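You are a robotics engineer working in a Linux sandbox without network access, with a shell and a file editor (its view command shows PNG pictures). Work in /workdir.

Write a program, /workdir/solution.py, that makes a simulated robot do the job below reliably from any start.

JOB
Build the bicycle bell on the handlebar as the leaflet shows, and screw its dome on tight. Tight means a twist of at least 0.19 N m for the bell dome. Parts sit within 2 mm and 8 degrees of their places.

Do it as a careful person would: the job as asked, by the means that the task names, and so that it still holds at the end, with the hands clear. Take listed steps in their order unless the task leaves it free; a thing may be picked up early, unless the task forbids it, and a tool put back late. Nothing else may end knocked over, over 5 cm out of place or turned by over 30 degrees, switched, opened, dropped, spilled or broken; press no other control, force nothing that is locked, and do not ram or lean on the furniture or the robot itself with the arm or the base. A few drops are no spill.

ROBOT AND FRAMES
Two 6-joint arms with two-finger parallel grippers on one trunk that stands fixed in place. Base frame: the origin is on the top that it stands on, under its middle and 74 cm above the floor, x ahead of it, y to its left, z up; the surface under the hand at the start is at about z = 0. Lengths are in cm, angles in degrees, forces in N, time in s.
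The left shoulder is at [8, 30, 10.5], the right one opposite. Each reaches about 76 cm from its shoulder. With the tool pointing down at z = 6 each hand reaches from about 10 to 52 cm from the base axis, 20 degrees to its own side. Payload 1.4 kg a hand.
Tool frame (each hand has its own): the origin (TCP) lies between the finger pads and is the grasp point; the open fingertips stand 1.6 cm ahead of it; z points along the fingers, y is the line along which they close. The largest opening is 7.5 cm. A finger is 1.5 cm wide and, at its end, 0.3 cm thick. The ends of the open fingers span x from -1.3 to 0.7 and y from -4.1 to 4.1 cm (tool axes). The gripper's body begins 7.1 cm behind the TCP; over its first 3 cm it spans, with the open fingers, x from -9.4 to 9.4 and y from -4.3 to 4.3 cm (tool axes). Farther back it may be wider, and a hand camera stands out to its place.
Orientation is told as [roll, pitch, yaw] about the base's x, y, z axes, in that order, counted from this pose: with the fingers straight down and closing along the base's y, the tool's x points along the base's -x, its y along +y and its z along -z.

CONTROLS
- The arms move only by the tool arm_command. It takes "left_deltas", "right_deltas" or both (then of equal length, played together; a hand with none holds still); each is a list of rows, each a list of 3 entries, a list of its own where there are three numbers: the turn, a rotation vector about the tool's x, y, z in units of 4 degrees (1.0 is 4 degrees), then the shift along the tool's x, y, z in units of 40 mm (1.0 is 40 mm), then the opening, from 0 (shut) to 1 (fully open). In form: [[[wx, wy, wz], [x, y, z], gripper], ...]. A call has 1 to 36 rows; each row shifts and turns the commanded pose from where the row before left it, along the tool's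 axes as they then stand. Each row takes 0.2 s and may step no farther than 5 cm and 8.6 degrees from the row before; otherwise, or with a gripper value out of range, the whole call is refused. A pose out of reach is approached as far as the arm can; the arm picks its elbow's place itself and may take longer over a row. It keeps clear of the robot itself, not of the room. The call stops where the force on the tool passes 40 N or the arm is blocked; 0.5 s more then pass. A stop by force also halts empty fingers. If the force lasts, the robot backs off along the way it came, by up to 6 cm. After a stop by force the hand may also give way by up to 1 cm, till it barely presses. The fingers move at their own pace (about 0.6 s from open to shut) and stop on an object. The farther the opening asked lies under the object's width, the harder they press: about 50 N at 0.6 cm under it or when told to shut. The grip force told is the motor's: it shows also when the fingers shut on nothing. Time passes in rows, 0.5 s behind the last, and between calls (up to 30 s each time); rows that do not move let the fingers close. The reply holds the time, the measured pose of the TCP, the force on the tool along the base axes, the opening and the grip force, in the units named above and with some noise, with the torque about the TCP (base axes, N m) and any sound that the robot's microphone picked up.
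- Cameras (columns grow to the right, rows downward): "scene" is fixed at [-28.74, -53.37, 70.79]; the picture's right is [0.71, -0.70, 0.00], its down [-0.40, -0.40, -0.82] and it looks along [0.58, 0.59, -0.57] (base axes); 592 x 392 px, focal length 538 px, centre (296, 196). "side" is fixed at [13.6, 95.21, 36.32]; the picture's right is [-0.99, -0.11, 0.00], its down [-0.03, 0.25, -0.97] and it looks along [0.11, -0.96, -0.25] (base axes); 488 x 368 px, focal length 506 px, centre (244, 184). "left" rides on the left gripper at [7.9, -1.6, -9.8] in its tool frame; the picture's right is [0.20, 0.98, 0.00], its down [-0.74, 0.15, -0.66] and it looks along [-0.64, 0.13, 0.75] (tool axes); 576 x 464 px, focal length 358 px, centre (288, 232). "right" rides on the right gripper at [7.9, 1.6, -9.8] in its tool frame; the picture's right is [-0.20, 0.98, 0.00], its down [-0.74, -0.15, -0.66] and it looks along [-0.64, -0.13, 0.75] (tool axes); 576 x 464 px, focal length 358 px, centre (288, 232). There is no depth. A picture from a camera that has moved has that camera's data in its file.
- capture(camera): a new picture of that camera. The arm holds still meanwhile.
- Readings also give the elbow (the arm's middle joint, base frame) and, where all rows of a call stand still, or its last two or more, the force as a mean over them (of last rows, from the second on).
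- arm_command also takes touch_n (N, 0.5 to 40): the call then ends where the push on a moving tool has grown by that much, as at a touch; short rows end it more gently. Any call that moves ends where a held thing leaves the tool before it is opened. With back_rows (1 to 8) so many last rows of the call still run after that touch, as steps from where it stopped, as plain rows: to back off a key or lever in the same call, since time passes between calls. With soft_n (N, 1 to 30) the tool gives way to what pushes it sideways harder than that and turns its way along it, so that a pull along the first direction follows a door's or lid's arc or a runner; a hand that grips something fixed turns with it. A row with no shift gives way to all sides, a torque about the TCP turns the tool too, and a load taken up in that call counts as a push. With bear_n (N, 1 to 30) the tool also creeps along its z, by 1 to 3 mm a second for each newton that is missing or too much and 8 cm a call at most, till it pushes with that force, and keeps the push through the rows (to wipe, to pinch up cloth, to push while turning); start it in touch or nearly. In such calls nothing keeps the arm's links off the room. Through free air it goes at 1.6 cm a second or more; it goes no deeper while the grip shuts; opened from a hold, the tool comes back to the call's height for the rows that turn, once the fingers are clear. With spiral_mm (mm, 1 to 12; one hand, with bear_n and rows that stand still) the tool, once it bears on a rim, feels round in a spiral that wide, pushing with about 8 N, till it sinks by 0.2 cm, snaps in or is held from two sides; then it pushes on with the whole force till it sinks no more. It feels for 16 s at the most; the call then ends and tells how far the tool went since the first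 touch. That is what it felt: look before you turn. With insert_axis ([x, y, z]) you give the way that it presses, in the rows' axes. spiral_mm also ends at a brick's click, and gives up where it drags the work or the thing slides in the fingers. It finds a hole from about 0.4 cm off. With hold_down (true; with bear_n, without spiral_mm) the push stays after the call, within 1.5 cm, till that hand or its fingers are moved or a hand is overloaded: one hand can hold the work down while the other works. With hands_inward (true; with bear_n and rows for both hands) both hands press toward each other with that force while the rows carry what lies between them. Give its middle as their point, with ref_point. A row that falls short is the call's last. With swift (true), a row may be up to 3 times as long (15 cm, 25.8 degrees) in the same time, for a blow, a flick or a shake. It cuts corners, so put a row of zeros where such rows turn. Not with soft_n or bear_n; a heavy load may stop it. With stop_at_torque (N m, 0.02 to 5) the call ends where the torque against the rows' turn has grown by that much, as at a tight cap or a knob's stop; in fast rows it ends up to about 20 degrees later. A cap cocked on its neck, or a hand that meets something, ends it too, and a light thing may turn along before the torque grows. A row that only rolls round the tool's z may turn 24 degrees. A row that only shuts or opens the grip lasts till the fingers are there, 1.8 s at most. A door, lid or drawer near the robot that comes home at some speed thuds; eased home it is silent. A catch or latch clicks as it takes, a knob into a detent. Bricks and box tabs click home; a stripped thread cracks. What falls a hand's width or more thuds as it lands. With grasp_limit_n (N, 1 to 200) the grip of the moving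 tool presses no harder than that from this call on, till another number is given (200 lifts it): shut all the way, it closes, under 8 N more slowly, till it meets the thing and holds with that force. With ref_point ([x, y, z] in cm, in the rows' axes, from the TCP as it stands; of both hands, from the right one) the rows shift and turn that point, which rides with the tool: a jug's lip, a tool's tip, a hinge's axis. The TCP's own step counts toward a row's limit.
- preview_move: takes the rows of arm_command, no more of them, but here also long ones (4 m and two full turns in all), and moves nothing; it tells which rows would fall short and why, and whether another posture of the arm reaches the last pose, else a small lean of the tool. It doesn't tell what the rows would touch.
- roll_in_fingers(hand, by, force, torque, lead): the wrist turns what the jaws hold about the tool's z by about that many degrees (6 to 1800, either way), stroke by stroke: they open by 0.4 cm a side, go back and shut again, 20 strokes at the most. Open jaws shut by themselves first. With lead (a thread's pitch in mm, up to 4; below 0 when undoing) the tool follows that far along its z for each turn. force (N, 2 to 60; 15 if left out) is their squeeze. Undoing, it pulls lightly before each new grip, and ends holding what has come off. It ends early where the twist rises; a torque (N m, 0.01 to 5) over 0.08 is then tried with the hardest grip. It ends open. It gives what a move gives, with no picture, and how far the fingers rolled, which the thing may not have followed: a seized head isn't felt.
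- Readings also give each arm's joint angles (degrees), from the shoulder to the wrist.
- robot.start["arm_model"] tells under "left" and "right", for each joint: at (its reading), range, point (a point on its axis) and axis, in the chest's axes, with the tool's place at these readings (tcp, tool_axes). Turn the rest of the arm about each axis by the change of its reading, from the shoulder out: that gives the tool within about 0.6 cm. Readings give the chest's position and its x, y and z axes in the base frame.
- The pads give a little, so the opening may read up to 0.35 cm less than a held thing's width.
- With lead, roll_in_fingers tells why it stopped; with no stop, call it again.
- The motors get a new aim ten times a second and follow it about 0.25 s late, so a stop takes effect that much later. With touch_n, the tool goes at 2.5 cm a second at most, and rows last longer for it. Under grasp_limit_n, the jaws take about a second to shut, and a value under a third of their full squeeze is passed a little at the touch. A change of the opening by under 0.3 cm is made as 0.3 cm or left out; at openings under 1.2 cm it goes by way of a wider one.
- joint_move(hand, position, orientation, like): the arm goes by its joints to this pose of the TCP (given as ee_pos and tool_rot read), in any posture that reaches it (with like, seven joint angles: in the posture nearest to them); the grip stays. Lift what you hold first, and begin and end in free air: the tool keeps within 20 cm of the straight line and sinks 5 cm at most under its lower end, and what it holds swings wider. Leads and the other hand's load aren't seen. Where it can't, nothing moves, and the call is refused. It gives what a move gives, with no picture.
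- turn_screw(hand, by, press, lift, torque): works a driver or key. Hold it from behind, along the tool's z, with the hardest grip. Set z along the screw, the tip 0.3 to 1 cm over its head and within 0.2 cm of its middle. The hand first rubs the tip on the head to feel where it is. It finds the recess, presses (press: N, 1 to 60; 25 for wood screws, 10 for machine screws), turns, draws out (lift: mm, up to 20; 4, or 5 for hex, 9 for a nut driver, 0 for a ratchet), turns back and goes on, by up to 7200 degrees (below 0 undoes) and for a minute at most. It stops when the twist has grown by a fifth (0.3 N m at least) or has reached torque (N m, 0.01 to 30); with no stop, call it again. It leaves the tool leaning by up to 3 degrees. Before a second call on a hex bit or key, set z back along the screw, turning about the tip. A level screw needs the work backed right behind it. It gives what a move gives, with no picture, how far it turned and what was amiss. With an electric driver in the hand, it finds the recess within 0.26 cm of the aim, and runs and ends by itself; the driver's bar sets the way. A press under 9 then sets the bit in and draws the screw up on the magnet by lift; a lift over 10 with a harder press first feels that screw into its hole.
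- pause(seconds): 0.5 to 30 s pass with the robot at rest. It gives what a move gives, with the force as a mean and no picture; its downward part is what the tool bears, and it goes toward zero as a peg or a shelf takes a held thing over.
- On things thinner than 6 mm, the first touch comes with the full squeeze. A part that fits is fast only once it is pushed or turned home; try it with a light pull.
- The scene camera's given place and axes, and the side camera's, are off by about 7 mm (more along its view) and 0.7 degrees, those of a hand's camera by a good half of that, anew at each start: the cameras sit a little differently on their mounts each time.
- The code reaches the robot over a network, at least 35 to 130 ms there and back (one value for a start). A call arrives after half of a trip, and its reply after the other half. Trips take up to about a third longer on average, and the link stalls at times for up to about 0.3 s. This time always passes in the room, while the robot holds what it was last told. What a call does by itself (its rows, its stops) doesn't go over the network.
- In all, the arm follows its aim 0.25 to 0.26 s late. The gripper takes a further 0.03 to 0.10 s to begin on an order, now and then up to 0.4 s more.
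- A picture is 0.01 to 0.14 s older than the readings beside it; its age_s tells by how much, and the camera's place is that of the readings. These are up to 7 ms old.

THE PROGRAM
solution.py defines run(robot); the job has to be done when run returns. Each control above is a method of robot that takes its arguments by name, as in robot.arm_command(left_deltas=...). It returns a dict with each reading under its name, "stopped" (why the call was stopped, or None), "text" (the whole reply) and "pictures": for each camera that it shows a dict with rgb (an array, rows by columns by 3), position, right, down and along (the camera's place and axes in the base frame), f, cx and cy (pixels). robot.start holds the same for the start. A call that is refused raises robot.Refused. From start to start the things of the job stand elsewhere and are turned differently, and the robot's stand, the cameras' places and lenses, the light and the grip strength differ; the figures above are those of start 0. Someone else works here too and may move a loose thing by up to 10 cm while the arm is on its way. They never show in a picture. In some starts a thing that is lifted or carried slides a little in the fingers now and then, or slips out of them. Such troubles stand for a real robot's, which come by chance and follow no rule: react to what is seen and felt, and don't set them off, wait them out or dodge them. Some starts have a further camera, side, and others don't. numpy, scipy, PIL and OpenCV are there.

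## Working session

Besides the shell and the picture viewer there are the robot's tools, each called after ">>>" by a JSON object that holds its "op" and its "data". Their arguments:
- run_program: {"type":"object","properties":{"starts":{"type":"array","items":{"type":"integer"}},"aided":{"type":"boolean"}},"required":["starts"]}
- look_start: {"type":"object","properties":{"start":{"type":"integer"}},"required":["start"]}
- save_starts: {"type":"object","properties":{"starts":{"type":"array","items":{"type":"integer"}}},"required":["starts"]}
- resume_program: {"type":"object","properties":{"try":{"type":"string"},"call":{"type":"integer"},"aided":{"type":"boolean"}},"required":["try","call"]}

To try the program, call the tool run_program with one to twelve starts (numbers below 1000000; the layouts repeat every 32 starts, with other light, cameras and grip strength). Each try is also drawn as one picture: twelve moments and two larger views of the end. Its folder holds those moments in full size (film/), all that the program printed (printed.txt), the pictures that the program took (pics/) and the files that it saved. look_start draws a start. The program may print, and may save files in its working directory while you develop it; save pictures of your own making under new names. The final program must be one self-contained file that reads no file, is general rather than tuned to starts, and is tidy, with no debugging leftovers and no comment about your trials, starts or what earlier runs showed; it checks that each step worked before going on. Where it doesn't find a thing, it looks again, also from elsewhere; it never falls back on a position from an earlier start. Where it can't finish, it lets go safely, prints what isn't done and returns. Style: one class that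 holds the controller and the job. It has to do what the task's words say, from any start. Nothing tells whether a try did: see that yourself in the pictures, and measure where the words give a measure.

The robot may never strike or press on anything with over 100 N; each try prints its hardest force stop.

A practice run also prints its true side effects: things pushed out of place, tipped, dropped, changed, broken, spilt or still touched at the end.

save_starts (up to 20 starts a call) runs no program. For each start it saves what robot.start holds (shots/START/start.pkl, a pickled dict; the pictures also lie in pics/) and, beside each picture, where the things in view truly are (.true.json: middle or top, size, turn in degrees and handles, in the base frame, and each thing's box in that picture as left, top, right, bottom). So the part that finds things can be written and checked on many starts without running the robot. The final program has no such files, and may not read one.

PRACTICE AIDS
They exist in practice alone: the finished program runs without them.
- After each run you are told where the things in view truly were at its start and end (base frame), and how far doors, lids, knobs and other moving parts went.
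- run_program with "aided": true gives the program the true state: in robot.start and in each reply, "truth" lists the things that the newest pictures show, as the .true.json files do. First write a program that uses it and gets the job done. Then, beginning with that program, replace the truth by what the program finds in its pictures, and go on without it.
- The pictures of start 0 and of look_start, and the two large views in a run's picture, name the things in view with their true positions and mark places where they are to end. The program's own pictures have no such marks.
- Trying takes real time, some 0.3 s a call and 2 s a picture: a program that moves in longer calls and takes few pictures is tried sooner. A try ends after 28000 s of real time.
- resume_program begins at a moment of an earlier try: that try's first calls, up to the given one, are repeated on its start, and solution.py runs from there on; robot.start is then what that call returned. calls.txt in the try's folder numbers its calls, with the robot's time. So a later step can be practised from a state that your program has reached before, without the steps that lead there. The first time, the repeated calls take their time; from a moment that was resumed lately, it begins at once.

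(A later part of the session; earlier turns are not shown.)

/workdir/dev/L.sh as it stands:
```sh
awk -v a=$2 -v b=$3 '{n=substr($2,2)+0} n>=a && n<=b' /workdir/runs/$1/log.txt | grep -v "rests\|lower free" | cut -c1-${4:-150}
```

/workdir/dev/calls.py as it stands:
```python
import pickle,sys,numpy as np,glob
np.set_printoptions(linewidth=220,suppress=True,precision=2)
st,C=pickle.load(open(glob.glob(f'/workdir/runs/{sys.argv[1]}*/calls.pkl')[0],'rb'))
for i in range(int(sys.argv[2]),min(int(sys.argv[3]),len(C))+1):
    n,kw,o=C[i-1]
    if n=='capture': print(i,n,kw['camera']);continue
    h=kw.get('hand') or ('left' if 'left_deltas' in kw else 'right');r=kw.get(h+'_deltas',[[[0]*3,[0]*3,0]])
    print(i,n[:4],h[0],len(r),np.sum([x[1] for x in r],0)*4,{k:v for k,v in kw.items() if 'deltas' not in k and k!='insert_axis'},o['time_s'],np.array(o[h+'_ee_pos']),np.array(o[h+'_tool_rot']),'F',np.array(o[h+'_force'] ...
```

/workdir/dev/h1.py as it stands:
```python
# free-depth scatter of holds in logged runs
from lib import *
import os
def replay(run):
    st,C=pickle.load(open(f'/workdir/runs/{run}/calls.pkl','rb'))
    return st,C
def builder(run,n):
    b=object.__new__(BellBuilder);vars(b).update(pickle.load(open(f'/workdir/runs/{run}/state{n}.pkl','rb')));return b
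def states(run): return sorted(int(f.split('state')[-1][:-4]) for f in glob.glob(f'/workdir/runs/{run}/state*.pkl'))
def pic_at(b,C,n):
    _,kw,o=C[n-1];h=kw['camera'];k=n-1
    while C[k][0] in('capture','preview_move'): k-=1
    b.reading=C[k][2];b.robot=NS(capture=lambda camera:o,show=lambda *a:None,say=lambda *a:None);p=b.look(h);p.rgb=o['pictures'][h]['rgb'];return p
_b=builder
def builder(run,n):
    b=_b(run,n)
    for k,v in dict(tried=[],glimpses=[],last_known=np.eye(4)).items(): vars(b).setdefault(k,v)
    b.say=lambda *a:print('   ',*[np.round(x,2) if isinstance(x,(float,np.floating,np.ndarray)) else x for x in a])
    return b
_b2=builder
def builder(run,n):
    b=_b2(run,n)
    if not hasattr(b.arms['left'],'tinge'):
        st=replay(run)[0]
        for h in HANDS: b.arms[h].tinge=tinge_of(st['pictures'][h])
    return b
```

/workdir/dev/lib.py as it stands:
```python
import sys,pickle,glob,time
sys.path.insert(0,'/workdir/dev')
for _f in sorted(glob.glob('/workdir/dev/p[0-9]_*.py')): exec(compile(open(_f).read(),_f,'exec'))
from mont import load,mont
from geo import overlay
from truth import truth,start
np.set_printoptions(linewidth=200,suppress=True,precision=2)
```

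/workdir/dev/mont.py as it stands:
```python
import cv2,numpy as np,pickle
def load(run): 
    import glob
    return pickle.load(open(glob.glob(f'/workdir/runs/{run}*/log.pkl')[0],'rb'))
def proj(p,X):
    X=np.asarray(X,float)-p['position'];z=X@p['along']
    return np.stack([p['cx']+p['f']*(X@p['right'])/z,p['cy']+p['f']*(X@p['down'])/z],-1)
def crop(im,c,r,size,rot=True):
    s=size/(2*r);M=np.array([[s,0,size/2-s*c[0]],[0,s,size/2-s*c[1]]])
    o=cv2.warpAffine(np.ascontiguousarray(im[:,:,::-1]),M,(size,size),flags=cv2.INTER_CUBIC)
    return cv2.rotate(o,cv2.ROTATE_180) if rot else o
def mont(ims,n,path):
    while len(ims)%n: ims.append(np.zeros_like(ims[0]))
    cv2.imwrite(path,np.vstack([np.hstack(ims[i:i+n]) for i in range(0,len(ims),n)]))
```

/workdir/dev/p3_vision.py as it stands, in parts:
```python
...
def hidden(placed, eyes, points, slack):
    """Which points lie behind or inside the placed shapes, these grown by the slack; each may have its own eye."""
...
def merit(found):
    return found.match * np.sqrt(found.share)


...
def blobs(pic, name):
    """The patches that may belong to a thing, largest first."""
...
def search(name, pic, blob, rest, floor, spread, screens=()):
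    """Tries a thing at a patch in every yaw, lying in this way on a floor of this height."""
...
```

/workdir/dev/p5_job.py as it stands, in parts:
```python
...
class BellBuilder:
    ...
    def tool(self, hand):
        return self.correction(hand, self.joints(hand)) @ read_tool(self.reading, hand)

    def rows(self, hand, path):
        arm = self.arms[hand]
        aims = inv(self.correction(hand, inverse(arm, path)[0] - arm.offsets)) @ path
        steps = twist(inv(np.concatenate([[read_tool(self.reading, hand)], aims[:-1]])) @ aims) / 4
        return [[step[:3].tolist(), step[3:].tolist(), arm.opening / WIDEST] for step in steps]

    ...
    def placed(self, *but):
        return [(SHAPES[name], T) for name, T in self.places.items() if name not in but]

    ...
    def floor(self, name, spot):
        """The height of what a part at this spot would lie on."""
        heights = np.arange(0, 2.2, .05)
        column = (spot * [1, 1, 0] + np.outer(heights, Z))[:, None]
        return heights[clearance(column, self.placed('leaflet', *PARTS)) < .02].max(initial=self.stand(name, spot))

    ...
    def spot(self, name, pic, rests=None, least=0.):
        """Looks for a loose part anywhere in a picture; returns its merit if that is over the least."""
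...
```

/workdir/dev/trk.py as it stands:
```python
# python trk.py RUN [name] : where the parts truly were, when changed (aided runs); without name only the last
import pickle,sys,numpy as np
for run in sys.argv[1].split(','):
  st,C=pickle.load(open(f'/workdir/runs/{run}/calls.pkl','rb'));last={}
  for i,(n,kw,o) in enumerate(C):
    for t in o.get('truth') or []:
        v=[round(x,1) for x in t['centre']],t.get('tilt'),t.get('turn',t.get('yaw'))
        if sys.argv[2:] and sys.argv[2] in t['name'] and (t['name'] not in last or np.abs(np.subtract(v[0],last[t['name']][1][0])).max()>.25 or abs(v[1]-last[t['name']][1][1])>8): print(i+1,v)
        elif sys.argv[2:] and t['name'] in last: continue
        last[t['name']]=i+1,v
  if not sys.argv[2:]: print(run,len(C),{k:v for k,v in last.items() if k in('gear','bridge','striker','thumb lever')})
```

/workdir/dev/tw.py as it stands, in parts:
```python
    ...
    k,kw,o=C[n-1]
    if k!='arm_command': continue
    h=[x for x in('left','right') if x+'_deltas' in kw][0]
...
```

```bash
cd /workdir/dev; cat p2_shapes.py; cat crops.py
```

```text
TABLE_TO_FLOOR = 7.3  # height of the bell base's floor over the table
LEVER_PIN, GEAR_PIN, PIN_TOP, POST_TOP = np.array([-1.905, -.405]), np.array([0, 1.36]), 1.23, 2.7
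PIN_LINE = heading(GEAR_PIN - LEVER_PIN)
STANDS = {'gear': (4, 3, 1.6), 'bridge': (3.5, 2.8, 2.)}  # where these parts are served, from the board's middle
BOARD_TOP = 1.2
DOME_RADIUS = 2.88
LEAFLET_LEAN = 28
BENCH = 36, 54  # how far the hands may go from the bell: across the handlebar, where a wall stands, and along it


def bell_shape():
    """The bell's base on its handlebar and bracket; the origin is the middle of its floor, y points to the bracket."""
    bracket, along_bar = pose(shift=[0, 8.55, 0]), pose([-90, 0, 0], [0, 0, -2.23])
    rim = np.r_[arc(2.81, -134, 166, 40), arc(2.69, 166, -134, 40)]
    return shape(
        disc(2.81, -.1, 0, 'plain', trust=.5), disc(2.4, -.4, 0, 'plain', trust=0., step=1),
        prism(rim, 0, .33, 'plain', kind='trim', step=.15),
        *[lathe([(.18, 0), (.18, PIN_TOP - .07), (.11, PIN_TOP)], 'brass', at, trust=2.)
          for at in (LEVER_PIN, GEAR_PIN)],
        disc(.36, 0, .4, 'plain'), lathe([(.23, .4), (.23, POST_TOP - .08), (.15, POST_TOP)], 'plain', trust=2.),
        prism(oblong(3, 5), -TABLE_TO_FLOOR, -6.47, 'blue', T=bracket, trust=.3, step=.25),
        prism(oblong(1.74, 1.83), -6.47, -.64, 'blue', T=bracket, trust=.3, step=.25),
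        *[disc(.42, -6.47, -6.45, 'plain', (x, y), T=bracket, kind='trim', step=.2)
          for x, y in product((-2.33, 2.33), (-4.13, 4.13))],
        *[disc(.35, -.64, -.62, 'plain', (x, 0), T=bracket, kind='trim', step=.2) for x in (-1.2, 1.2)],
        disc(1.11, -6, 12.47, 'plain', T=along_bar, trust=.5, step=.25),
        disc(1.7, -18, -6, 'plain', T=along_bar, trust=0., step=9))


def lever_shape():
    """The origin is the bottom of the hub's hole, x points to the thumb pad."""
    bend = pose([0, 0, -4])
    pad = [(oblong(.294 - cut, .838 - cut, .13 - cut, (2.58, 0)), z)
           for cut, z in ((.07, .07), (0, .14), (0, 1.3), (.07, 1.37))]
    return shape(prism(np.array([(-2.16, -.5), (0, -.44), (0, .44), (-2.16, .5)]), 0, .2, 'red'),
                 prism(oblong(1.2, .35, at=(1.2, 0)), 0, .2, 'red', T=bend), loft(pad, 'red', T=bend),
                 disc(.43, 0, .75, 'red'), bore(.213, 0, .75))


def striker_shape():
    weights = [body for x in (-1.52, 1.52) for body in (disc(.625, 1.23, 1.35, 'brass', (x, 0), trust=2.),
                                                        disc(.29, 1.35, 1.44, 'plain', (x, 0)))]
    return shape(prism(oblong(1.985, .58, .58), .96, 1.16, 'plain'), disc(.39, 0, .96, 'plain'),
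                 bore(.255, 0, 1.16), *weights)


def dome_shape():
    def profile(count):
        return [(DOME_RADIUS, 0), *(arc(1, 0, 81, count) ** .74 * [DOME_RADIUS, 1.7] + [0, .87])]

    return shape(lathe(profile(4), 'plain', trust=0., step=1), lathe(profile(22), 'plain', kind='mirror', step=.25),
                 disc(.47, 2.53, 2.62, 'plain', trust=2.), bore(DOME_RADIUS - .14, 0, .87, step=.25))


def board_shape():
    stands = [disc(.55, BOARD_TOP, 1.6, 'plain', at, trust=0., step=1) for at in product((-3.7, 3.7), (-2.9, 2.9))]
    return shape(prism(oblong(7.5, 6.2), 0, BOARD_TOP, 'wood', step=.3), *stands)


def leaflet_shape():
    """Drawn a little too large; the origin is the middle of its front foot, x points away from the reader."""
    top = oblong(1.5, 23.5, at=(26.5 * np.tan(np.radians(LEAFLET_LEAN)), 0))
    return shape(loft([(oblong(11, 23.5, at=(9.65, 0)), 0), (top, 27.5)], 'bright', step=9))


FINGER = np.array([(-7.1, -9.4, 2.4), (-5.8, -6.9, 2.2), (-4.2, -5.41, 1.77), (-2.9, -4.43, 1.3), (-1.6, -3.39, .81),
                   (-.6, -2.55, .56), (.2, -1.87, .48), (1, -1.09, .37), (1.6, -.44, .29)])  # z, far edge, thickness


def finger_shape(opening, T=np.eye(4)):
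    """Both fingers and the palm of a tool at T, as they show; they touch a little farther out."""
    bodies = [prism(oblong(4.5, 5, at=(-4.1, 0)), -10, -7.1, 'plain', T=T, trust=0., step=9)]
    for side in (1, -1):
        layers = []
        for z, far, thick in FINGER:
            near, pad = .564 + .013 * (1.6 - z), opening / 2 - .012 + .047 * (1.6 - z)
            outline = np.array([(far, pad), (near, pad), (near, pad + thick), (far, pad + min(thick, .45))])
            layers.append(((outline * [1, side])[::side], z - .12))
        for pair in zip(layers, layers[1:]):
            body = loft(pair, 'plain', T=T, step=.12)
            lengthwise, at_tip = np.abs(unit(body.runs) @ T[:3, 2]) > .3, carry(inv(T), body.points)[:, 2] > 1.47
            body.trust *= lengthwise & (pair[0][1] > -4.5) | at_tip
            bodies.append(body)
    return shape(*bodies)


SHAPES = {
    'bell': bell_shape(), 'board': board_shape(), 'leaflet': leaflet_shape(), 'lever': lever_shape(),
    'gear': shape(disc(.95, .5, .8, 'ivory'), disc(.39, 0, .5, 'plain', trust=.5), bore(.206, 0, .8, trust=3.)),
    'bridge': shape(prism(oblong(1.76, .46, .46), 0, .42, 'blue'), *[bore(.22, 0, .42, (x, 0)) for x in (-1.3, 1.3)]),
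    'striker': striker_shape(), 'dome': dome_shape(),
}

# How a thing is spotted: the paint and the area of its patch, how far from the patch its anchor may be,
# the yaws that look different, the ways it may lie (roll and pitch), and how well its edges have to match.
UPRIGHT = (0, 0)
LOOKS = {
    'bell': NS(paint='blue', area=(12, 200), anchor=(0, 8.55, -4.3), span=3, yaws=360, rests=[UPRIGHT], match=.25),
    'board': NS(paint='wood', area=(50, 400), anchor=(0, 0, 1.2), span=4, yaws=180, rests=[UPRIGHT], match=.6),
    'lever': NS(paint='red', area=(1, 12), anchor=(.6, 0, .4), span=1, yaws=360,
                rests=[UPRIGHT, (90, -6), (-90, -2), (180, -12)], match=.5),
    'gear': NS(paint='ivory', area=(.6, 5), anchor=(0, 0, .7), span=.5, yaws=1,
               rests=[UPRIGHT, (42, 0), (90, 0), (180, 0)], match=.5),
    'bridge': NS(paint='blue', area=(.8, 7), anchor=(0, 0, .3), span=.7, yaws=180,
                 rests=[UPRIGHT, (90, 0)], match=.6),
    'striker': NS(paint='brass', area=(.02, 3), anchor=(1.52, 0, 1.3), span=.8, yaws=360,
                  rests=[UPRIGHT, (0, 31), (79, 0), (180, 0)], match=.45),
    'dome': NS(paint='ivory', area=(2, 40), anchor=(0, 0, 1.5), span=1.8, yaws=1,
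               rests=[UPRIGHT, (180, 0)], match=.3),
}


def lying(name, rest, floor=0.):
    """A thing's pose when it lies in this way on a floor of this height."""
    T = pose(Y * rest[1]) @ pose(X * rest[0])
    return shifted(T, Z * (floor - carry(T, SHAPES[name].corners)[:, 2].min()))


def in_hand(body):
    """A shape as it looks between the fingers, which shade its ivory and fill its mirror."""
    paint = np.where(body.paint == PAINTS.index('ivory'), 0, body.paint)
    return NS(**{**vars(body), 'paint': paint, 'mirror': np.zeros_like(body.mirror)})# python crops.py RUN:call[,call..] ... : enlarged crops round the fingertips
import sys,pickle,numpy as np,cv2
from mont import mont
ims=[]
for a in sys.argv[1:]:
    run,ns=a.split(':');st,C=pickle.load(open(f'/workdir/runs/{run}/calls.pkl','rb'))
    off=int(open(f'/workdir/runs/{run}/calls.txt').read().strip().split('\n')[-1].split()[0])-len(C)
    for n in map(int,ns.split(',')):
        _,kw,o=C[n-1-off];h=kw['camera'];rgb=o['pictures'][h]['rgb'];cx=288;cy=200
        im=((rgb/255.)**.7*255).astype(np.uint8)[cy-110:cy+90,cx-100:cx+100][::-1,::-1,::-1]
        im=cv2.resize(im,(450,450),interpolation=cv2.INTER_CUBIC);cv2.putText(im,f'{run[-2:]} #{n}',(3,14),0,.5,(0,255,255));ims.append(im)
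ims+=[0*ims[0]]*(-len(ims)%4)
cv2.imwrite('/tmp/a.png',np.vstack([np.hstack(ims[i:i+4]) for i in range(0,len(ims),4)]))
```

```bash
cd /workdir/dev; cat p3_vision.py
```

```text
# --------------------------------------------------------------------------------------------- vision

HORIZON_DIP = .1  # how far under the level a mirror shows the far edge of the table


def ramp(value, low, high):
    return np.clip((value - low) / (high - low), 0, 1)


def tinge_of(shot):
    """A camera's colour cast, from the darker half of a picture, where the grey table and fingers are."""
    pixels = shot['rgb'].reshape(-1, 3)
    light = pixels.mean(1)
    grey = pixels[light <= np.median(light)].mean(0)
    return grey / grey.mean()


def picture(shot, tinge=1):
    """A picture made ready for fitting: its tone, how much each pixel looks like each paint, and its camera."""
    rgb = (shot['rgb'] / tinge).astype(np.float32)
    r, g, b = np.moveaxis(cv2.GaussianBlur(rgb, (0, 0), .8), 2, 0)
    light = (r + g + b) / 3 + 10
    warm = ramp((r - b) / light, .14, .3)
    red = ramp((r - np.maximum(g, b)) / light, .4, .75)
    blue = ramp((b - np.maximum(r, g)) / light, .17, .36)
    bright = ramp(np.minimum(r, b), 70, 120)
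    yellow = (np.minimum(r, g) - b) / light
    brass = ramp(cv2.morphologyEx(yellow.clip(np.median(yellow)), cv2.MORPH_TOPHAT, np.ones((27, 27))), .08, .24)
    tints = [0 * r, red, blue, brass, warm * (1 - red), (1 - warm) * (1 - blue) * bright, bright]
    T = pose(shift=shot['position'])
    T[:3, :3] = Rotation.from_matrix(np.transpose([shot['right'], shot['down'], shot['along']])).as_matrix()
    return NS(tone=cv2.GaussianBlur(np.sqrt(rgb + 4), (0, 0), .6), tints=np.array(tints), T=T, f=shot['f'],
              glare=ramp(light, 190, 230), centre=np.array([shot['cx'], shot['cy']]) - .5,
              size=np.array(rgb.shape[1::-1]), screens=[])


def project(pic, points):
    seen = carry(inv(pic.T), points)
    return seen[..., :2] / np.maximum(seen[..., 2:], 1e-3) * pic.f + pic.centre


def framed(pic, pixels, border=3):
    return ((pixels > border) & (pixels < pic.size - 1 - border)).all(-1)


def ray_through(pic, pixel):
    return unit(pic.T[:3, :3] @ np.r_[(pixel - pic.centre) / pic.f, 1])


def cast(pic, pixel, height):
    """Where the ray through a pixel comes down to this height."""
    ray = ray_through(pic, pixel)
    return pic.T[:3, 3] + ray * (height - pic.T[2, 3]) / min(ray[2], -1e-3)


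def hidden(placed, eyes, points, slack):
    """Which points lie behind or inside the placed shapes, these grown by the slack; each may have its own eye."""
    out = np.zeros(len(points), bool)
    for body, T in placed:
        back = inv(T)
        ends = carry(back, eyes), carry(back, points)
        for solid in body.solids:
            a, b = np.broadcast_arrays(*(end @ solid.normals.T - solid.offsets - slack for end in ends))
            near = ~((a > 0) & (b > 0)).any(1)
            a, b = a[near], b[near]
            cross = a / np.where(a == b, 1e-9, a - b)
            out[near] |= np.where(a > 0, cross, 0).max(1) < np.where(b > 0, cross, 1).min(1)
    return out


def uncovered(pic):
    """Which pixels show something else than the camera's own hand."""
    pixels = np.mgrid[2:pic.size[1]:4, 2:pic.size[0]:4][::-1]
    far = carry(pic.T, 20 * np.c_[(pixels.reshape(2, -1).T - pic.centre) / pic.f, np.ones(pixels[0].size)])
    free = ~hidden(pic.screens, pic.T[:3, 3], far, .15).reshape(pixels.shape[1:])
    return cv2.resize(free.astype(np.uint8), tuple(pic.size), interpolation=cv2.INTER_NEAREST)


def edges(body, T, pic, screens=(), stride=1):
    """The edge points of a shape that the picture should show, with their pixels and outward directions."""
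    eye = carry(inv(T), pic.T[:3, 3])
    rays, faces = unit(eye - body.points), np.array([body.face_a, body.face_b])
    facing = (faces * rays).sum(2)
    front, skyward = facing > 0, 2 * facing * (faces @ T[2, :3]) > rays @ T[2, :3] - HORIZON_DIP
    outline = (front[0] != front[1]) & ~body.hole
    horizon = (skyward[0] != skyward[1]) & body.mirror & front.all(0)
    k = np.flatnonzero((outline | horizon | body.crease & front.any(0)) & (body.trust > 0))[::stride]
    k = k[~hidden([(body, np.eye(4))], eye, body.points[k], -.012)]
    points = carry(T, body.points[k])
    pixels = project(pic, points)
    run = project(pic, carry(T, body.points[k] + body.runs[k])) - pixels
    normals = unit(run[:, ::-1] * [1, -1])
    outward = project(pic, carry(T, body.points[k] + .01 * (body.face_a[k] + body.face_b[k]))) - pixels
    normals *= np.where((normals * outward).sum(1, keepdims=True) < 0, -1, 1)
    weight = np.minimum(norm(run, axis=1), 6) * body.trust[k] * np.where(outline | horizon | body.hole, 1, .4)[k]
    paint = np.where(horizon, PAINTS.index('ivory'), body.paint * outline)[k]
    shown = framed(pic, pixels) & ~hidden([*pic.screens, *screens], pic.T[:3, 3], points, .06)
    return NS(points=points[shown], pixels=pixels[shown], normals=normals[shown], weight=weight[shown],
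              paint=paint[shown], share=weight[shown].sum() / max(weight.sum(), 1e-9))


def tint_at(pic, paint, pixels, glare=0.):
    """How much these pixels look like a paint; glare, which may hide any paint, counts for this much."""
    column, row = np.moveaxis(np.clip(np.rint(pixels).astype(int), 0, pic.size - 1), -1, 0)
    return np.maximum(pic.tints[paint, row, column], glare * pic.glare[row, column])


def tone_at(pic, pixels):
    return cv2.remap(pic.tone, pixels.astype(np.float32), None, cv2.INTER_LINEAR, borderMode=cv2.BORDER_REPLICATE)


def probe(pic, edge, reach):
    """How far outward of each edge point the likeliest edge of the picture lies, and how clear it is."""
    steps = np.arange(-reach - .5, reach + .51, .25)
    line = edge.pixels[:, None] + steps[:, None] * edge.normals[:, None]
    aside = edge.normals[:, None, ::-1] * [.7, -.7]
    profile = (tone_at(pic, line - aside) + tone_at(pic, line) + tone_at(pic, line + aside)) / 3
    slope, steps, line = norm(profile[:, 4:] - profile[:, :-4], axis=2), steps[2:-2], line[:, 2:-2]
    peak = np.pad((slope[:, 1:-1] >= slope[:, 2:]) & (slope[:, 1:-1] > slope[:, :-2]), ((0, 0), (1, 1)))
    across, paint = 2 * edge.normals[:, None], edge.paint[:, None]
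    parting = tint_at(pic, paint, line - across, .4) - tint_at(pic, paint, line + across)
    fitting = np.where(paint > 0, .25 + ramp(parting, 0, .5), 1)
    merit = peak * np.minimum(slope, 2) * fitting * np.exp(-.5 * (steps / (.7 * reach)) ** 2)
    i, j = np.arange(len(merit)), merit.argmax(1).clip(2, len(steps) - 3)
    before, top, after = slope[i, j - 2], slope[i, j], slope[i, j + 2]
    between = np.clip(.25 * (before - after) / np.minimum(before - 2 * top + after, -1e-6), -.25, .25)
    return steps[j] + between, np.minimum(top, 1) ** 2 * np.minimum(fitting[i, j], 1) * (merit.max(1) > .05)


def fit(body, T, pic, spread, reaches=(4, 3, 2, 1.5), screens=(), expected=None, axes=np.eye(3)):
    """The pose near T whose edges lie on the picture's.

    spread tells how far it may be turned and shifted from the expected pose, along the given axes.
    """
    expected, axes = T if expected is None else expected, np.kron(np.eye(2), axes)
    stiffness = axes / np.square(spread) @ axes.T
    for reach in reaches:
        edge = edges(body, T, pic, screens)
        if len(edge.points) < 12:
            return NS(T=T, match=0., share=0., sureness=0 * stiffness)
        miss, clear = probe(pic, edge, reach)
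        weight = edge.weight * clear / (1 + (miss / (.1 * reach ** 2 + .3)) ** 2) / max(reach, 2)
        seen = carry(inv(pic.T), edge.points)
        by_shift = (np.c_[edge.normals, -(edge.normals * seen[:, :2]).sum(1) / seen[:, 2]]
                    * pic.f / seen[:, 2:]) @ pic.T[:3, :3].T
        J = np.c_[np.radians(np.cross(edge.points - T[:3, 3], by_shift)), by_shift]
        sureness = J.T @ (J * weight[:, None])
        step = np.linalg.solve(sureness + stiffness, J.T @ (weight * miss) + stiffness @ gap(expected, T))
        T = nudged(T, step)
    found = np.average(clear * np.exp(-(miss - J @ step) ** 2), weights=edge.weight)
    painted = (edge.paint > 0) * edge.weight
    inside = (tint_at(pic, edge.paint, edge.pixels - 2 * edge.normals, .7) @ painted + 1) / (painted.sum() + 1)
    return NS(T=T, match=found * np.sqrt(inside), share=edge.share, sureness=sureness)


def merit(found):
    return found.match * np.sqrt(found.share)


def slide(body, T, pic, span, screens=(), width=2.5):
    """Slides a shape across the picture, up to span pixels, to where its edges fall best; level, if seen from above."""
    edge = edges(body, T, pic, screens, stride=2 + len(body.points) // 1500)
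    if len(edge.points) < 8:
        return 0., T
    count = int(np.ceil(span / width))
    shifts = np.mgrid[-count:count + 1, -count:count + 1].reshape(2, -1).T * width
    inner, outer = (edge.pixels + shifts[:, None] + side * width * edge.normals for side in (-1, 1))
    contrast = np.minimum(norm(tone_at(pic, inner) - tone_at(pic, outer), axis=2) / 3, 1)
    parting = tint_at(pic, edge.paint, inner) - tint_at(pic, edge.paint, outer)
    scores = np.average(contrast + parting, axis=1, weights=edge.weight) * np.sqrt(edge.share)
    middle = edge.points.mean(0)
    sight, ray = middle - pic.T[:3, 3], ray_through(pic, project(pic, middle) + shifts[scores.argmax()])
    normal = Z if ray[2] < -.35 else sight
    return scores.max(), shifted(T, ray * (sight @ normal) / (ray @ normal) - sight)


WIDE, NARROW = (9, 7, 6, 5, 4, 3, 2, 1.5), (4, 3, 2, 1.5, 1.5)


def blobs(pic, name):
    """The patches that may belong to a thing, largest first."""
    look = LOOKS[name]
    mask = (pic.tints[PAINTS.index(look.paint)] > .5) * uncovered(pic)
    _, _, stats, middles = cv2.connectedComponentsWithStats(mask)
    found = []
    for count, pixel in zip(stats[1:, 4], middles[1:]):
        spot = cast(pic, pixel, 1.2)
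        scale = pic.f / norm(spot - pic.T[:3, 3])
        if look.area[0] < count / scale ** 2 < look.area[1] and scale > 7 and norm(spot) < 70:
            found.append(NS(pixel=pixel, spot=spot, scale=scale, area=count / scale ** 2))
    return sorted(found, key=lambda blob: -blob.area)


def search(name, pic, blob, rest, floor, spread, screens=()):
    """Tries a thing at a patch in every yaw, lying in this way on a floor of this height."""
    body, look = SHAPES[name], LOOKS[name]
    poses = pose(np.outer(range(0, 360 if rest[0] % 180 else look.yaws, 12), Z)) @ lying(name, rest, floor)
    spot, large = cast(pic, blob.pixel, carry(poses[0], look.anchor)[2]), look.span > 2
    tries = sorted((slide(body, shifted(T, spot - carry(T, look.anchor)), pic, look.span * blob.scale, screens,
                          6 if large else 2) for T in poses), key=lambda tried: -tried[0])
    reaches = (18, 13) + WIDE if large else WIDE[3:]
    return max((fit(body, T, pic, spread, reaches, screens) for _, T in tries[:3]), key=lambda found: found.match)


def locate(body, expected, pic, spread, screens=()):
    """The pose of a large thing that may show far from where it is expected."""
    starts = [(expected, WIDE), (expected, (24, 18, 13) + WIDE), (slide(body, expected, pic, 60, screens, 5)[1], WIDE)]
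    return max((fit(body, T, pic, spread, reaches, screens, expected) for T, reaches in starts),
               key=lambda found: found.match)


def measure(body, pic, expected, tight, loose, screens=(), axes=np.eye(3)):
    """The pose of a thing near the expected one: within the tight spread, unless the loose one fits clearly better."""
    starts = [(expected, NARROW), (expected, WIDE), (slide(body, expected, pic, 15, screens)[1], WIDE[2:])]
    near, free = (max((fit(body, T, pic, spread, reaches, screens, expected, axes) for T, reaches in starts),
                      key=lambda found: found.match) for spread in (tight, loose))
    near.note = free.note = np.r_[near.match, free.match, gap(free.T, near.T)]  # dbg
    return free if free.match > 1.05 * near.match + .05 else near


def camera_on_tool(pic):
    """Corrects the told place of a hand's camera by where its own fingers show in a picture."""
    view = NS(**vars(pic))
    view.T, view.screens = DOWN @ inv(pic.tool) @ pic.T, []
    starts = [slide(pic.fingers, shifted(DOWN, Z * depth), view, 24)[1] for depth in (-.4, 0, .4)]
    best = max((fit(pic.fingers, T, view, [.3, .3, .3, .5, .5, .5], WIDE) for T in starts), key=lambda f: f.match)
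    return inv(best.T) @ view.T


def find_leaflet(pics, bell):
    """The leaflet's pose behind the handlebar, from where its printed face and its bright foot stand out."""
    lean = np.array([np.sin(np.radians(LEAFLET_LEAN)), 0, np.cos(np.radians(LEAFLET_LEAN))])
    foot, rises = np.outer(np.linspace(-19, 19, 8), Y), np.outer(np.linspace(3, 27, 5), lean)
    face = np.r_[rises - 18 * Y, rises - 6 * Y, rises + 6 * Y, rises + 18 * Y]
    beside = np.r_[rises - 24 * Y, rises + 24 * Y]
    grid = np.mgrid[-30:31:2, 5:36, -20:51:2].reshape(3, -1).T
    poses = bell @ pose(np.outer(grid[:, 0], Z), np.c_[grid[:, 1:], np.full(len(grid), -TABLE_TO_FLOOR)])
    scores = np.zeros(len(poses))
    for pic in pics:
        bright, brush = pic.tints[PAINTS.index('bright')], np.ones((5, 5))
        lines = cv2.morphologyEx(pic.tone.mean(2), cv2.MORPH_BLACKHAT, brush) * cv2.dilate(bright, brush)
        printed, free = ramp(cv2.blur(lines, (31, 31)), .03, .12), uncovered(pic)
        for image, points, weight in ((bright, foot + 1.3 * lean, 2), (bright, foot - 1.5 * X, -2),
                                      (printed, face, 1), (printed, beside, -1)):
            pixels = project(pic, carry(poses, points))
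            column, row = np.moveaxis(np.clip(pixels, 0, pic.size - 1).astype(int), -1, 0)
            votes = (image - .4 * (weight > 0)) * free
            scores += weight * (votes[row, column] * framed(pic, pixels)).sum(1)
    return poses[scores.argmax()]
```

```bash
cd /workdir/dev; cat shw.py; python crops.py 043_start371:272,415,427,434
```

```text
# python shw.py RUN first last [cols] : overlay tiles by index
import sys,cv2,numpy as np,glob
T=[]
for f in sorted(glob.glob(f'/workdir/runs/{sys.argv[1]}/show*.png'),key=lambda f:int(f.split('show')[-1][:-4])):
    im=cv2.imread(f);T+=[im[r:r+300,c:c+300] for r in range(0,im.shape[0],300) for c in range(0,im.shape[1],300)]
T=T[int(sys.argv[2]):int(sys.argv[3])];n=int(sys.argv[4]) if len(sys.argv)>4 else 6
T+=[0*T[0]]*(-len(T)%n)
cv2.imwrite('/tmp/a.png',np.vstack([np.hstack(T[i:i+n]) for i in range(0,len(T),n)]))
```

View /tmp/a.png

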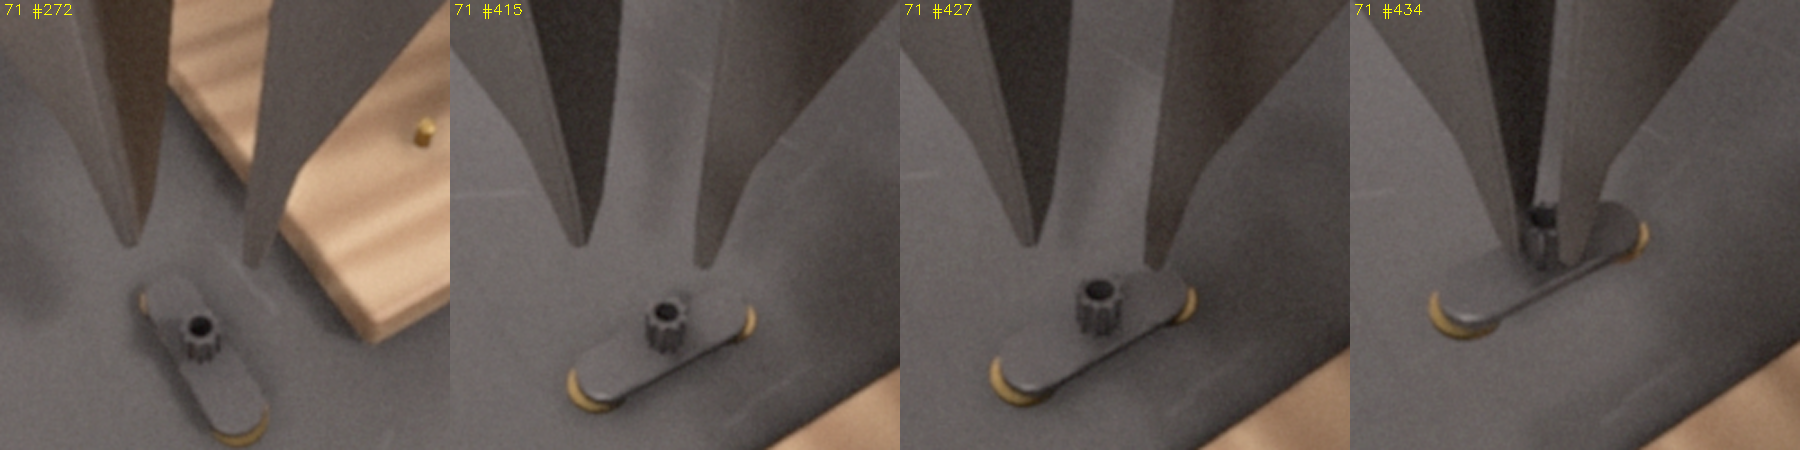

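```bash
cd /workdir/dev; cat > u1.py <<'E'
# upside-down striker merits: true blob vs false blobs
from h1 import *
import sys
def tr(o,name): 
    return next((t for t in o.get('truth',[]) if name in t['name']),None)
for run in sys.argv[1:]:
    st,C=replay(run);S=states(run);b=builder(run,S[0]);b.places.pop('striker',None)
    t0=tr(st,'striker')
    end=min([n for n,(k,kw,o) in enumerate(C) if k=='arm_command' and n>S[0] and tr(o,'striker') and t0 and norm(np.subtract(tr(o,'striker')['centre'],t0['centre']))>1] or [len(C)]) if t0 else 420
    caps=[n+1 for n,(k,kw,o) in enumerate(C[:end]) if k=='capture']
    T,F=[],[]
    for n in caps[::2]:
        t=tr(C[n-1][2],'striker') or t0
        p=pic_at(b,C,n);others=b.placed('striker','board')
        for blob in blobs(p,'striker')[:6]:
            if hidden([(b.fixtures,np.eye(4)),*others],p.T[:3,3],blob.spot[None]+Z*.3,.25)[0]: continue
            f=search('striker',p,blob,(180,0),b.floor('striker',blob.spot),[4,4,15,2,2,.4],others)
            (T if t and norm((f.T[:3,3]-t['centre'])[:2])<3.5 else F).append(round(merit(f),2))
    print(run,'true',sorted(map(float,T))[::-1][:25],'\n  false',sorted(map(float,F))[::-1][:15],flush=True)
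E
ls /workdir/runs | tail -30 | tr '\n' ' '; (timeout 550 ./py u1.py 043_start371 > o0.txt 2>&1 &  timeout 550 ./py u1.py 043_start362 043_start365 043_start366 043_start349 > o1.txt 2>&1; wait); cat o0.txt o1.txt
```

```text
040_start298 040_start300 040_start301 040_start305 040_start309 041_start302 041_start307 041_start310 041_start312 041_start313 041_start314 041_start315 041_start316 041_start317 041_start318 041_start319 041_start329 042_start340 043_start341 043_start349 043_start355 043_start359 043_start361 043_start362 043_start365 043_start366 043_start368 043_start371 043_start375 043_start393 043_start371 true [0.44, 0.44, 0.38, 0.38, 0.37, 0.36, 0.36, 0.35, 0.35, 0.34, 0.33, 0.3, 0.3, 0.27, 0.27, 0.25, 0.24, 0.22, 0.21, 0.21, 0.16, 0.16, 0.16, 0.15, 0.11] 
  false [0.27, 0.24, 0.24, 0.23, 0.19, 0.19, 0.18, 0.17, 0.16, 0.16, 0.16, 0.15, 0.15, 0.14, 0.14]
043_start362 true [0.33, 0.29, 0.26, 0.25, 0.24, 0.2, 0.12, 0.11, 0.1] 
  false [0.35, 0.35, 0.34, 0.3, 0.19, 0.18, 0.17, 0.17, 0.17, 0.16, 0.15, 0.15, 0.15, 0.15, 0.14]
043_start365 true [0.49, 0.47, 0.47, 0.45, 0.44, 0.43, 0.42, 0.42, 0.39, 0.39, 0.37, 0.35, 0.34, 0.33, 0.33, 0.32, 0.32, 0.29, 0.29, 0.26, 0.24, 0.24] 
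  false [0.28, 0.25, 0.23, 0.22, 0.22, 0.21, 0.2, 0.18, 0.17, 0.16, 0.15, 0.15, 0.12, 0.12, 0.12]
043_start366 true [0.45, 0.44, 0.39, 0.38, 0.37, 0.37, 0.37, 0.36, 0.35, 0.35, 0.34, 0.33, 0.33, 0.32, 0.32, 0.31, 0.31, 0.22] 
  false [0.31, 0.25, 0.22, 0.21, 0.17, 0.15, 0.15, 0.15, 0.15, 0.15, 0.14, 0.13, 0.13, 0.13, 0.13]
043_start349 true [0.46, 0.43, 0.34, 0.33, 0.33, 0.32, 0.29, 0.23, 0.22, 0.2, 0.15, 0.14, 0.13, 0.12, 0.08] 
  false [0.62, 0.57, 0.57, 0.55, 0.52, 0.5, 0.34, 0.3, 0.29, 0.29, 0.28, 0.27, 0.26, 0.25, 0.25]
```

```bash
cd /workdir/dev; sh L.sh 043_start359 197 237 170; sh L.sh 043_start359 393 492 170 | grep -v rests
```

```text
 284.4 #197 anchor bell 0.51 0.79 [ 0.04 -0.03  0.03 -0.01 -0.    0.01]
 284.4 #197 inspect lever 0.71 0.86 [ 3.31 -3.96  3.66  0.03 -0.02  0.28]
 284.4 #197 == advance bridge
 284.4 #197 plan bridge right stop 1 total 1.23 efforts 0.44 0.79 pick [ -6.15   0.21 175.91  23.42  14.92   3.69] put [  1.67   3.76 -47.85  28.91  -5.54   9.79] w 3.52
 299.1 #200 anchor board 0.8 0.64 [ 0.04  0.05  0.12 -1.57 -0.12  0.6 ]
 299.1 #200 hover bridge [ 0.9   0.9   1.   -0.69 -0.55  0.01  0.    0.02] 1.0 [ 0.14 -0.13  0.83  0.36 -0.11  0.03]
 315.4 #217 lower bears [-0.59  0.21 -0.07 -0.07 -0.62  0.07] 1.95 3.6
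 316.3 #218 touch [ 0.    0.   -0.87] 0.07 drift [-0.04 -0.05 -0.12  1.54  0.18 -0.63]
 317.8 #220 close bridge [0.84 0.88] 1.0 [0.14 0.14 1.36 0.05 0.27 0.  ]
 317.8 #220 true TRUE dz 0.01 free 0.11 tilt 0
 331.0 #236 grip 2.6 0.1
 331.0 #236 TROUBLE the fingers missed the bridge
 522.3 #395 anchor bell 0.32 0.12 [ 0.   -0.01  2.09 -0.12 -0.12 -0.42]
 522.3 #395 hover striker [ 0.59  0.61  1.88 -0.66 -0.39  0.12  0.1   0.28] 0.69 [-0.68  0.96 -0.56  0.2  -0.52  0.15]
 536.4 #408 lower bears [ 0.62  0.33  0.05 -0.04  0.14 -0.08] 1.14 6.6
 537.2 #409 touch [-0.5  0.  -0.9] -0.08 drift [ 0.    0.    0.    0.    0.   -0.15]
 540.6 #412 close striker [0.35 0.4 ] 0.39 [-0.21  0.23  0.26  0.17  0.12  0.  ]
 540.6 #412 true TRUE dz -0.02 free 0.07 tilt 0
 549.1 #422 grip 1.13 40.7
 549.1 #422 off [ 0.    0.18 -0.   -0.01 -0.   -0.07]
 550.9 #423 tight route [5.96 5.9  4.9  1.32 1.36 1.37 4.41 4.41 4.41 1.4  1.4  1.4 ]
 550.9 #423 bent 1 0.37 47
 562.0 #426 hold striker [0.16 0.15] [ 0.16 -0.84  1.21  0.56  0.03  0.  ] TRUE dz -0.16 free 0.36 tilt 1
 562.0 #426 moved? 0.63 [-1.01  0.88 24.54  0.71  0.67 -0.01]
 566.0 #429 lower bears [ 0.31 -0.09  0.33  0.02  0.09 -0.64] 0.26 4.1
 567.8 #431 release 0.9 [0.3 0.3 0.3 0.3 0.3]
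 569.4 #432 == advance striker
 569.4 #432 plan striker right stop 1 total 0.43 efforts 0.14 0.29 pick [ 4.17 -7.26 59.57 17.46  0.35  2.34] put [-0.05 -8.   -0.69 29.66 -5.91 10.04] w 4.29
 580.6 #435 hover striker [  0.01   0.01 -10.59   2.07   0.25   0.14   0.    -0.43] 1.0 [-0.03 -0.01  0.69 -0.03 -1.15 -0.  ]
 580.6 #435 spotted striker 0.58 1.0 [ 86.45 -13.75 -17.44  16.55   0.13   0.95]
 580.6 #435 plan striker right stop 0 total 5.5 efforts 0.15 0.15 pick [-0.13  3.68 69.98 16.34 -0.76  2.03] put [-0.13  3.68 69.98 16.34 -0.76  2.03] w 4.29
 592.8 #437 hover striker [ 0.55  0.57  0.38 -0.79 -0.22 -0.04 -0.08  0.19] 1.0 [-0.45 -0.15  0.57 -0.27 -0.28  0.22]
 603.4 #445 lower bears [-0.21 -0.03  0.01  0.02 -0.02 -0.01] 0.27 4.4
 604.2 #446 touch [ 0.   0.  -0.3] -0.01 drift [ 0.    0.    0.    0.    0.   -0.25]
 605.6 #448 close striker [0.57 0.58] 1.0 [-0.14 -0.22 -0.29  0.07 -0.05  0.  ]
 605.6 #448 true TRUE dz -0.07 free 0.23 tilt 90
 613.1 #456 grip 4.13 54.5
 613.1 #456 off [-0.    0.14 -0.   -0.03  0.    0.04]
 614.7 #458 hold striker [0.62 0.62] [-0.    0.28 -0.1  -0.03 -0.   -0.  ] TRUE dz -0.10 free 0.23 tilt 90
 614.7 #458 meeting 2.29 0.44 [41.83  4.12  7.88] (array([-0. ,  0.8, -0.7]), array([-0.6,  0.5,  0.6])) (array([ 0.6, -0.5, -0.6]), array([-0.7, -0.7, -0.2])) 1.25
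 628.1 #460 hold striker [0.65 0.65] [ 0.1  -0.64  0.13 -0.    0.   -0.  ] TRUE dz -0.11 free 0.22 tilt 60
 634.5 #464 partner 0.57 0.93 [ 0.98 -2.77  0.49  0.79 -0.73  0.12]
 634.5 #464 offered [0.53 0.55] 0.72 [-0.79  0.03  0.61 -0.01  0.01  0.03]
 637.4 #467 partner 0.59 0.8 [ 1.34  0.02  0.77  0.02 -0.03 -0.04]
 637.4 #467 offered [0.71 0.72] 0.51 [-0.91  0.46  0.34  0.    0.01  0.01]
 642.0 #472 grip 1.61 54.4
 646.0 #477 grip 1.83 54.4
 647.0 #478 TROUBLE the other hand missed the striker
 663.4 #484 hold striker [0.59 0.6 ] [ 0.11  0.38 -0.12 -0.    0.   -0.  ] TRUE dz -0.44 free 0.20 tilt 82
 668.2 #489 lower bears [-0.04 -0.12  0.05  0.03 -0.06 -0.37] 0.43 4.1
 670.0 #491 release 0.9 [0.3 0.3 0.3 0.3 0.3]
 671.6 #492 == check bridge
```

```bash
cd /workdir/dev; python calls.py 043_start359 198 237 | cut -c1-170; python trk.py 043_start359 bridge | head -12 | cut -c1-200
```

```text
198 arm_ l 18 [-16.39  31.25  -6.19] {} 291.5 [23.55 34.24 14.26] [-1.6 -2.6 13.2] F [ 0.9 -0.4  0.3] T [0.   0.02 0.05] 3.23 0.0 
199 arm_ r 33 [-54.77   0.75   8.47] {} 299.1 [24.71 14.45  7.94] [ -2.    1.9 170.8] F [-0.2 -0.3  0.1] T [ 0.01 -0.03  0.  ] 4.51 0.1 
200 capture right
201 arm_ r 5 [-1.05  0.47  2.02] {} 301.9 [23.55 14.05  5.38] [ -0.5   1.9 171.9] F [0.7 1.7 0.6] T [-0.04 -0.04  0.01] 4.51 0.1 
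202 arm_ r 1 [ 0.13 -0.17 -0.48] {} 302.7 [23.67 14.24  5.85] [ -1.1   2.  171.9] F [-0.5 -1.4  0.4] T [ 0.01 -0.03  0.  ] 4.51 0.0 
203 arm_ r 4 [0.01 0.05 1.34] {} 304.1 [23.68 14.29  4.72] [ -1.4   2.1 172. ] F [ 0.6  0.2 -0.5] T [-0.04  0.05  0.01] 4.51 0.1 
204 arm_ r 1 [0.03 0.   0.17] {} 304.9 [23.66 14.23  4.4 ] [ -1.3   2.1 172. ] F [0.1 1.7 0.7] T [-0.03  0.    0.  ] 4.51 0.1 
205 arm_ r 1 [ 0.04 -0.03  0.17] {} 305.6 [23.7  14.29  4.39] [ -1.4   2.1 172. ] F [ 0.7  0.9 -0.5] T [0.01 0.01 0.  ] 4.51 0.0 
206 arm_ r 1 [0.02 0.01 0.17] {} 306.4 [23.73 14.39  4.2 ] [ -1.7   2.2 172. ] F [-0.1  0.6  0.9] T [ 0.    0.02 -0.01] 4.51 0.0 
207 arm_ r 1 [ 0.01 -0.01  0.17] {} 307.2 [23.76 14.4   4.09] [ -1.7   2.2 172. ] F [0.6 0.9 1. ] T [-0.02  0.02  0.02] 4.51 0.0 
208 arm_ r 1 [-0.01 -0.06  0.17] {} 308.1 [23.74 14.39  3.94] [ -1.7   2.2 172. ] F [ 0.1  0.8 -0.4] T [-0.01  0.02 -0.02] 4.51 0.0 
209 arm_ r 1 [-0.   -0.06  0.17] {} 308.9 [23.79 14.45  3.95] [ -1.7   2.2 171.9] F [-0.7 -0.1  0.4] T [ 0.    0.01 -0.01] 4.51 0.1 
210 arm_ r 1 [-0.03 -0.06  0.17] {} 309.6 [23.82 14.51  3.81] [ -1.7   2.2 172. ] F [-0.4 -2.4 -0.8] T [ 0.03 -0.01  0.  ] 4.51 0.0 
211 arm_ r 1 [-0.04 -0.06  0.17] {} 310.5 [23.84 14.57  3.69] [ -1.8   2.1 172. ] F [-2.1 -4.  -0.4] T [ 0.02  0.03 -0.05] 4.51 0.0 
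212 arm_ r 1 [-0.05 -0.06  0.17] {} 311.3 [23.82 14.65  3.64] [ -1.8   2.2 172. ] F [-0.5 -0.6  0.4] T [-0.01  0.02  0.01] 4.51 0.1 
213 arm_ r 1 [-0.03 -0.06  0.17] {} 312.3 [23.79 14.72  3.63] [ -1.9   2.2 172. ] F [-0.2 -2.   1. ] T [0.02 0.   0.02] 4.51 0.1 
214 arm_ r 1 [ 0.01 -0.06  0.17] {} 313.1 [23.81 14.72  3.62] [ -1.9   2.2 172. ] F [-1.  -1.2  1.4] T [ 0.01  0.04 -0.03] 4.49 0.1 
215 arm_ r 1 [ 0.01 -0.07  0.17] {} 313.9 [23.77 14.74  3.61] [ -1.9   2.2 172. ] F [ 0.  -1.   1.8] T [0.02 0.   0.  ] 4.49 0.0 
216 arm_ r 1 [ 0.01 -0.07  0.17] {} 314.6 [23.77 14.75  3.59] [ -1.9   2.2 172. ] F [-0.8 -3.6  3.3] T [0.04 0.01 0.01] 4.49 0.1 
217 arm_ r 1 [ 0.02 -0.07  0.17] {} 315.4 [23.79 14.77  3.59] [ -1.9   2.2 172. ] F [-0.9 -0.9  3.6] T [0.04 0.05 0.04] 4.49 0.1 
218 arm_ r 1 [ 0.05 -0.09 -0.75] {} 316.3 [23.85 14.91  3.73] [ -2.1   1.9 171.9] F [ 0.2  0.3 -0.2] T [-0.03  0.02 -0.01] 4.51 0.1 
219 arm_ r 5 [ 0.    0.66 -2.1 ] {} 317.8 [23.78 14.38  4.68] [ -1.    1.9 172. ] F [-0.9 -0.7 -0.2] T [ 0.03 -0.01  0.01] 4.51 0.1 
220 capture right
221 arm_ r 1 [ 0.01 -0.09 -0.43] {} 318.9 [23.84 14.4   5.21] [ -1.1   1.9 172.9] F [-0.1  0.4 -0.2] T [0.   0.01 0.01] 4.51 0.1 
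222 arm_ r 1 [-0.03 -0.06  0.17] {} 319.7 [23.64 14.54  5.26] [ -1.5   2.  173.3] F [0.7 3.9 0.5] T [-0.03  0.02  0.03] 4.51 0.1 
223 arm_ r 1 [0.08 0.   0.17] {} 320.5 [23.83 14.4   5.02] [ -1.2   1.9 173.2] F [-0.1  0.9  1.3] T [0.   0.04 0.01] 4.51 0.1 
224 arm_ r 1 [-0.02 -0.06  0.17] {} 321.3 [23.8  14.48  5.02] [ -1.4   2.  173.2] F [0.3 0.6 0.7] T [-0.02  0.03  0.02] 4.51 0.1 
225 arm_ r 1 [ 0.   -0.02  0.17] {} 322.1 [23.82 14.55  4.73] [ -1.8   2.2 173.2] F [ 0.8  1.4 -0.4] T [-0.01  0.02  0.  ] 4.51 0.0 
226 arm_ r 1 [-0.01  0.01  0.15] {} 322.9 [23.88 14.45  4.54] [ -1.7   2.1 173.1] F [ 0.3 -0.2 -0.4] T [-0.05  0.03 -0.02] 4.51 0.1 
227 arm_ r 1 [-0.04 -0.04  0.04] {} 323.6 [23.77 14.53  4.57] [ -1.7   2.1 173.6] F [-0.3 -0.7 -0.9] T [-0.04 -0.01  0.02] 4.51 0.1 
228 arm_ r 1 [ 0.02 -0.06  0.06] {} 324.4 [23.79 14.52  4.59] [ -1.7   2.1 173.6] F [-0.2  0.5 -1.4] T [-0.03 -0.02  0.01] 4.51 0.0 
229 arm_ r 1 [ 0.01 -0.07  0.07] {} 325.2 [23.94 14.84  5.02] [ -2.3   1.9 173.2] F [-0.4 -0.2 -0.4] T [ 0.02 -0.04 -0.01] 4.51 0.1 
230 arm_ r 1 [-0.07 -0.06  0.17] {} 326.0 [23.87 14.81  4.68] [ -1.9   2.1 173.3] F [-1.6 -3.3 -1.1] T [-0.01 -0.01 -0.01] 4.51 0.1 
231 arm_ r 1 [-0.01 -0.06  0.12] {} 326.8 [23.78 14.88  4.6 ] [ -1.7   2.  173.4] F [-0.1 -3.2  0.2] T [ 0.01 -0.03  0.03] 4.51 0.2 
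232 arm_ r 1 [ 0.02 -0.07  0.07] {} 327.6 [23.88 14.97  4.53] [ -1.8   2.  173.3] F [ 0.1 -1.  -0.1] T [ 0.   -0.01 -0.02] 4.51 0.1 
233 arm_ r 1 [ 0.02 -0.07  0.03] {} 328.4 [23.92 14.96  4.53] [ -1.8   2.  173.3] F [ 0.1 -0.3 -0.5] T [-0.04  0.01 -0.03] 4.51 0.0 
234 arm_ r 1 [ 0.02 -0.07  0.03] {} 329.2 [23.99 15.14  4.54] [ -1.9   2.  173.3] F [-0.8 -0.8 -0.5] T [ 0.02  0.03 -0.01] 4.51 0.0 
235 arm_ r 1 [ 0.02 -0.07  0.04] {} 330.0 [23.97 15.21  4.45] [ -1.8   2.  173.3] F [-0.2 -4.  -1.8] T [ 0.02 -0.03  0.01] 4.51 0.0 
236 arm_ r 1 [0 0 0] {'grasp_limit_n': 200} 331.0 [24.01 15.22  4.48] [ -1.9   2.  173.3] F [ 0.   0.3 -0.3] T [ 0.   -0.05 -0.03] 2.6 0.1 
237 arm_ r 1 [0 0 0] {} 332.0 [24.01 15.22  4.48] [ -1.9   2.  173.3] F [-1.  -0.5 -0.5] T [0.06 0.01 0.01] 3.21 0.1 
1 ([24.3, 14.5, 2.2], 0, -93.0)
218 ([24.3, 14.8, 2.2], 0, -91.0)
234 ([24.3, 15.1, 2.2], 0, -90.0)
235 ([24.3, 15.4, 2.1], 24, -90.0)
236 ([24.3, 16.4, 1.9], 16, -89.0)
278 ([24.3, 17.1, 4.9], 15, -89.0)
279 ([18.2, 0.5, 3.9], 1, -88.0)
281 ([18.1, 0.7, 1.2], 0, -89.0)
282 ([18.1, 0.7, 0.8], 1, -89.0)
283 ([18.1, 0.7, 0.5], 1, -89.0)
286 ([18.2, 0.6, 0.2], 0, -89.0)
315 ([18.2, 0.6, 3.2], 0, -89.0)
```

```bash
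cd /workdir/dev; cat > b1.py <<'E'
from h1 import *
for run in ('043_start359','043_start362','043_start365','043_start341'):
    st,C=replay(run);out=[]
    for n in states(run):
        b=builder(run,n)
        h=b.active
        r=np.array(b.rows(h,b.tool(h)[None])[0][:2])*4
        out.append(norm(r[1]))
    print(run,np.array(out).round(3))
E
./py b1.py
```

```text
043_start359 [0.   0.   0.03 0.03 0.03 0.01 0.01 0.01 0.01 0.09 0.02 0.02 0.   0.02 0.02 0.02 0.01 0.01 0.01 0.   0.03 0.   0.02 0.02 0.02 0.   0.04 0.03 0.03 0.04 0.04 0.04 0.01 0.01 0.01 0.01]
043_start362 [0.   0.01 0.01 0.02 0.02 0.04 0.04 0.04 0.04 0.02 0.01 0.01 0.01 0.03 0.04 0.04 0.04 0.04 0.   0.   0.   0.01]
043_start365 [0.   0.01 0.01 0.01 0.01 0.01 0.   0.   0.   0.01 0.01 0.01 0.01 0.01 0.01 0.01 0.01 0.   0.01 0.01 0.01 0.01]
043_start341 [0.   0.01 0.02 0.01 0.02 0.02 0.01 0.01 0.01 0.01 0.01 0.01 0.   0.   0.   0.01 0.   0.01 0.01 0.02 0.02 0.02 0.   0.02 0.01 0.01 0.01]
```

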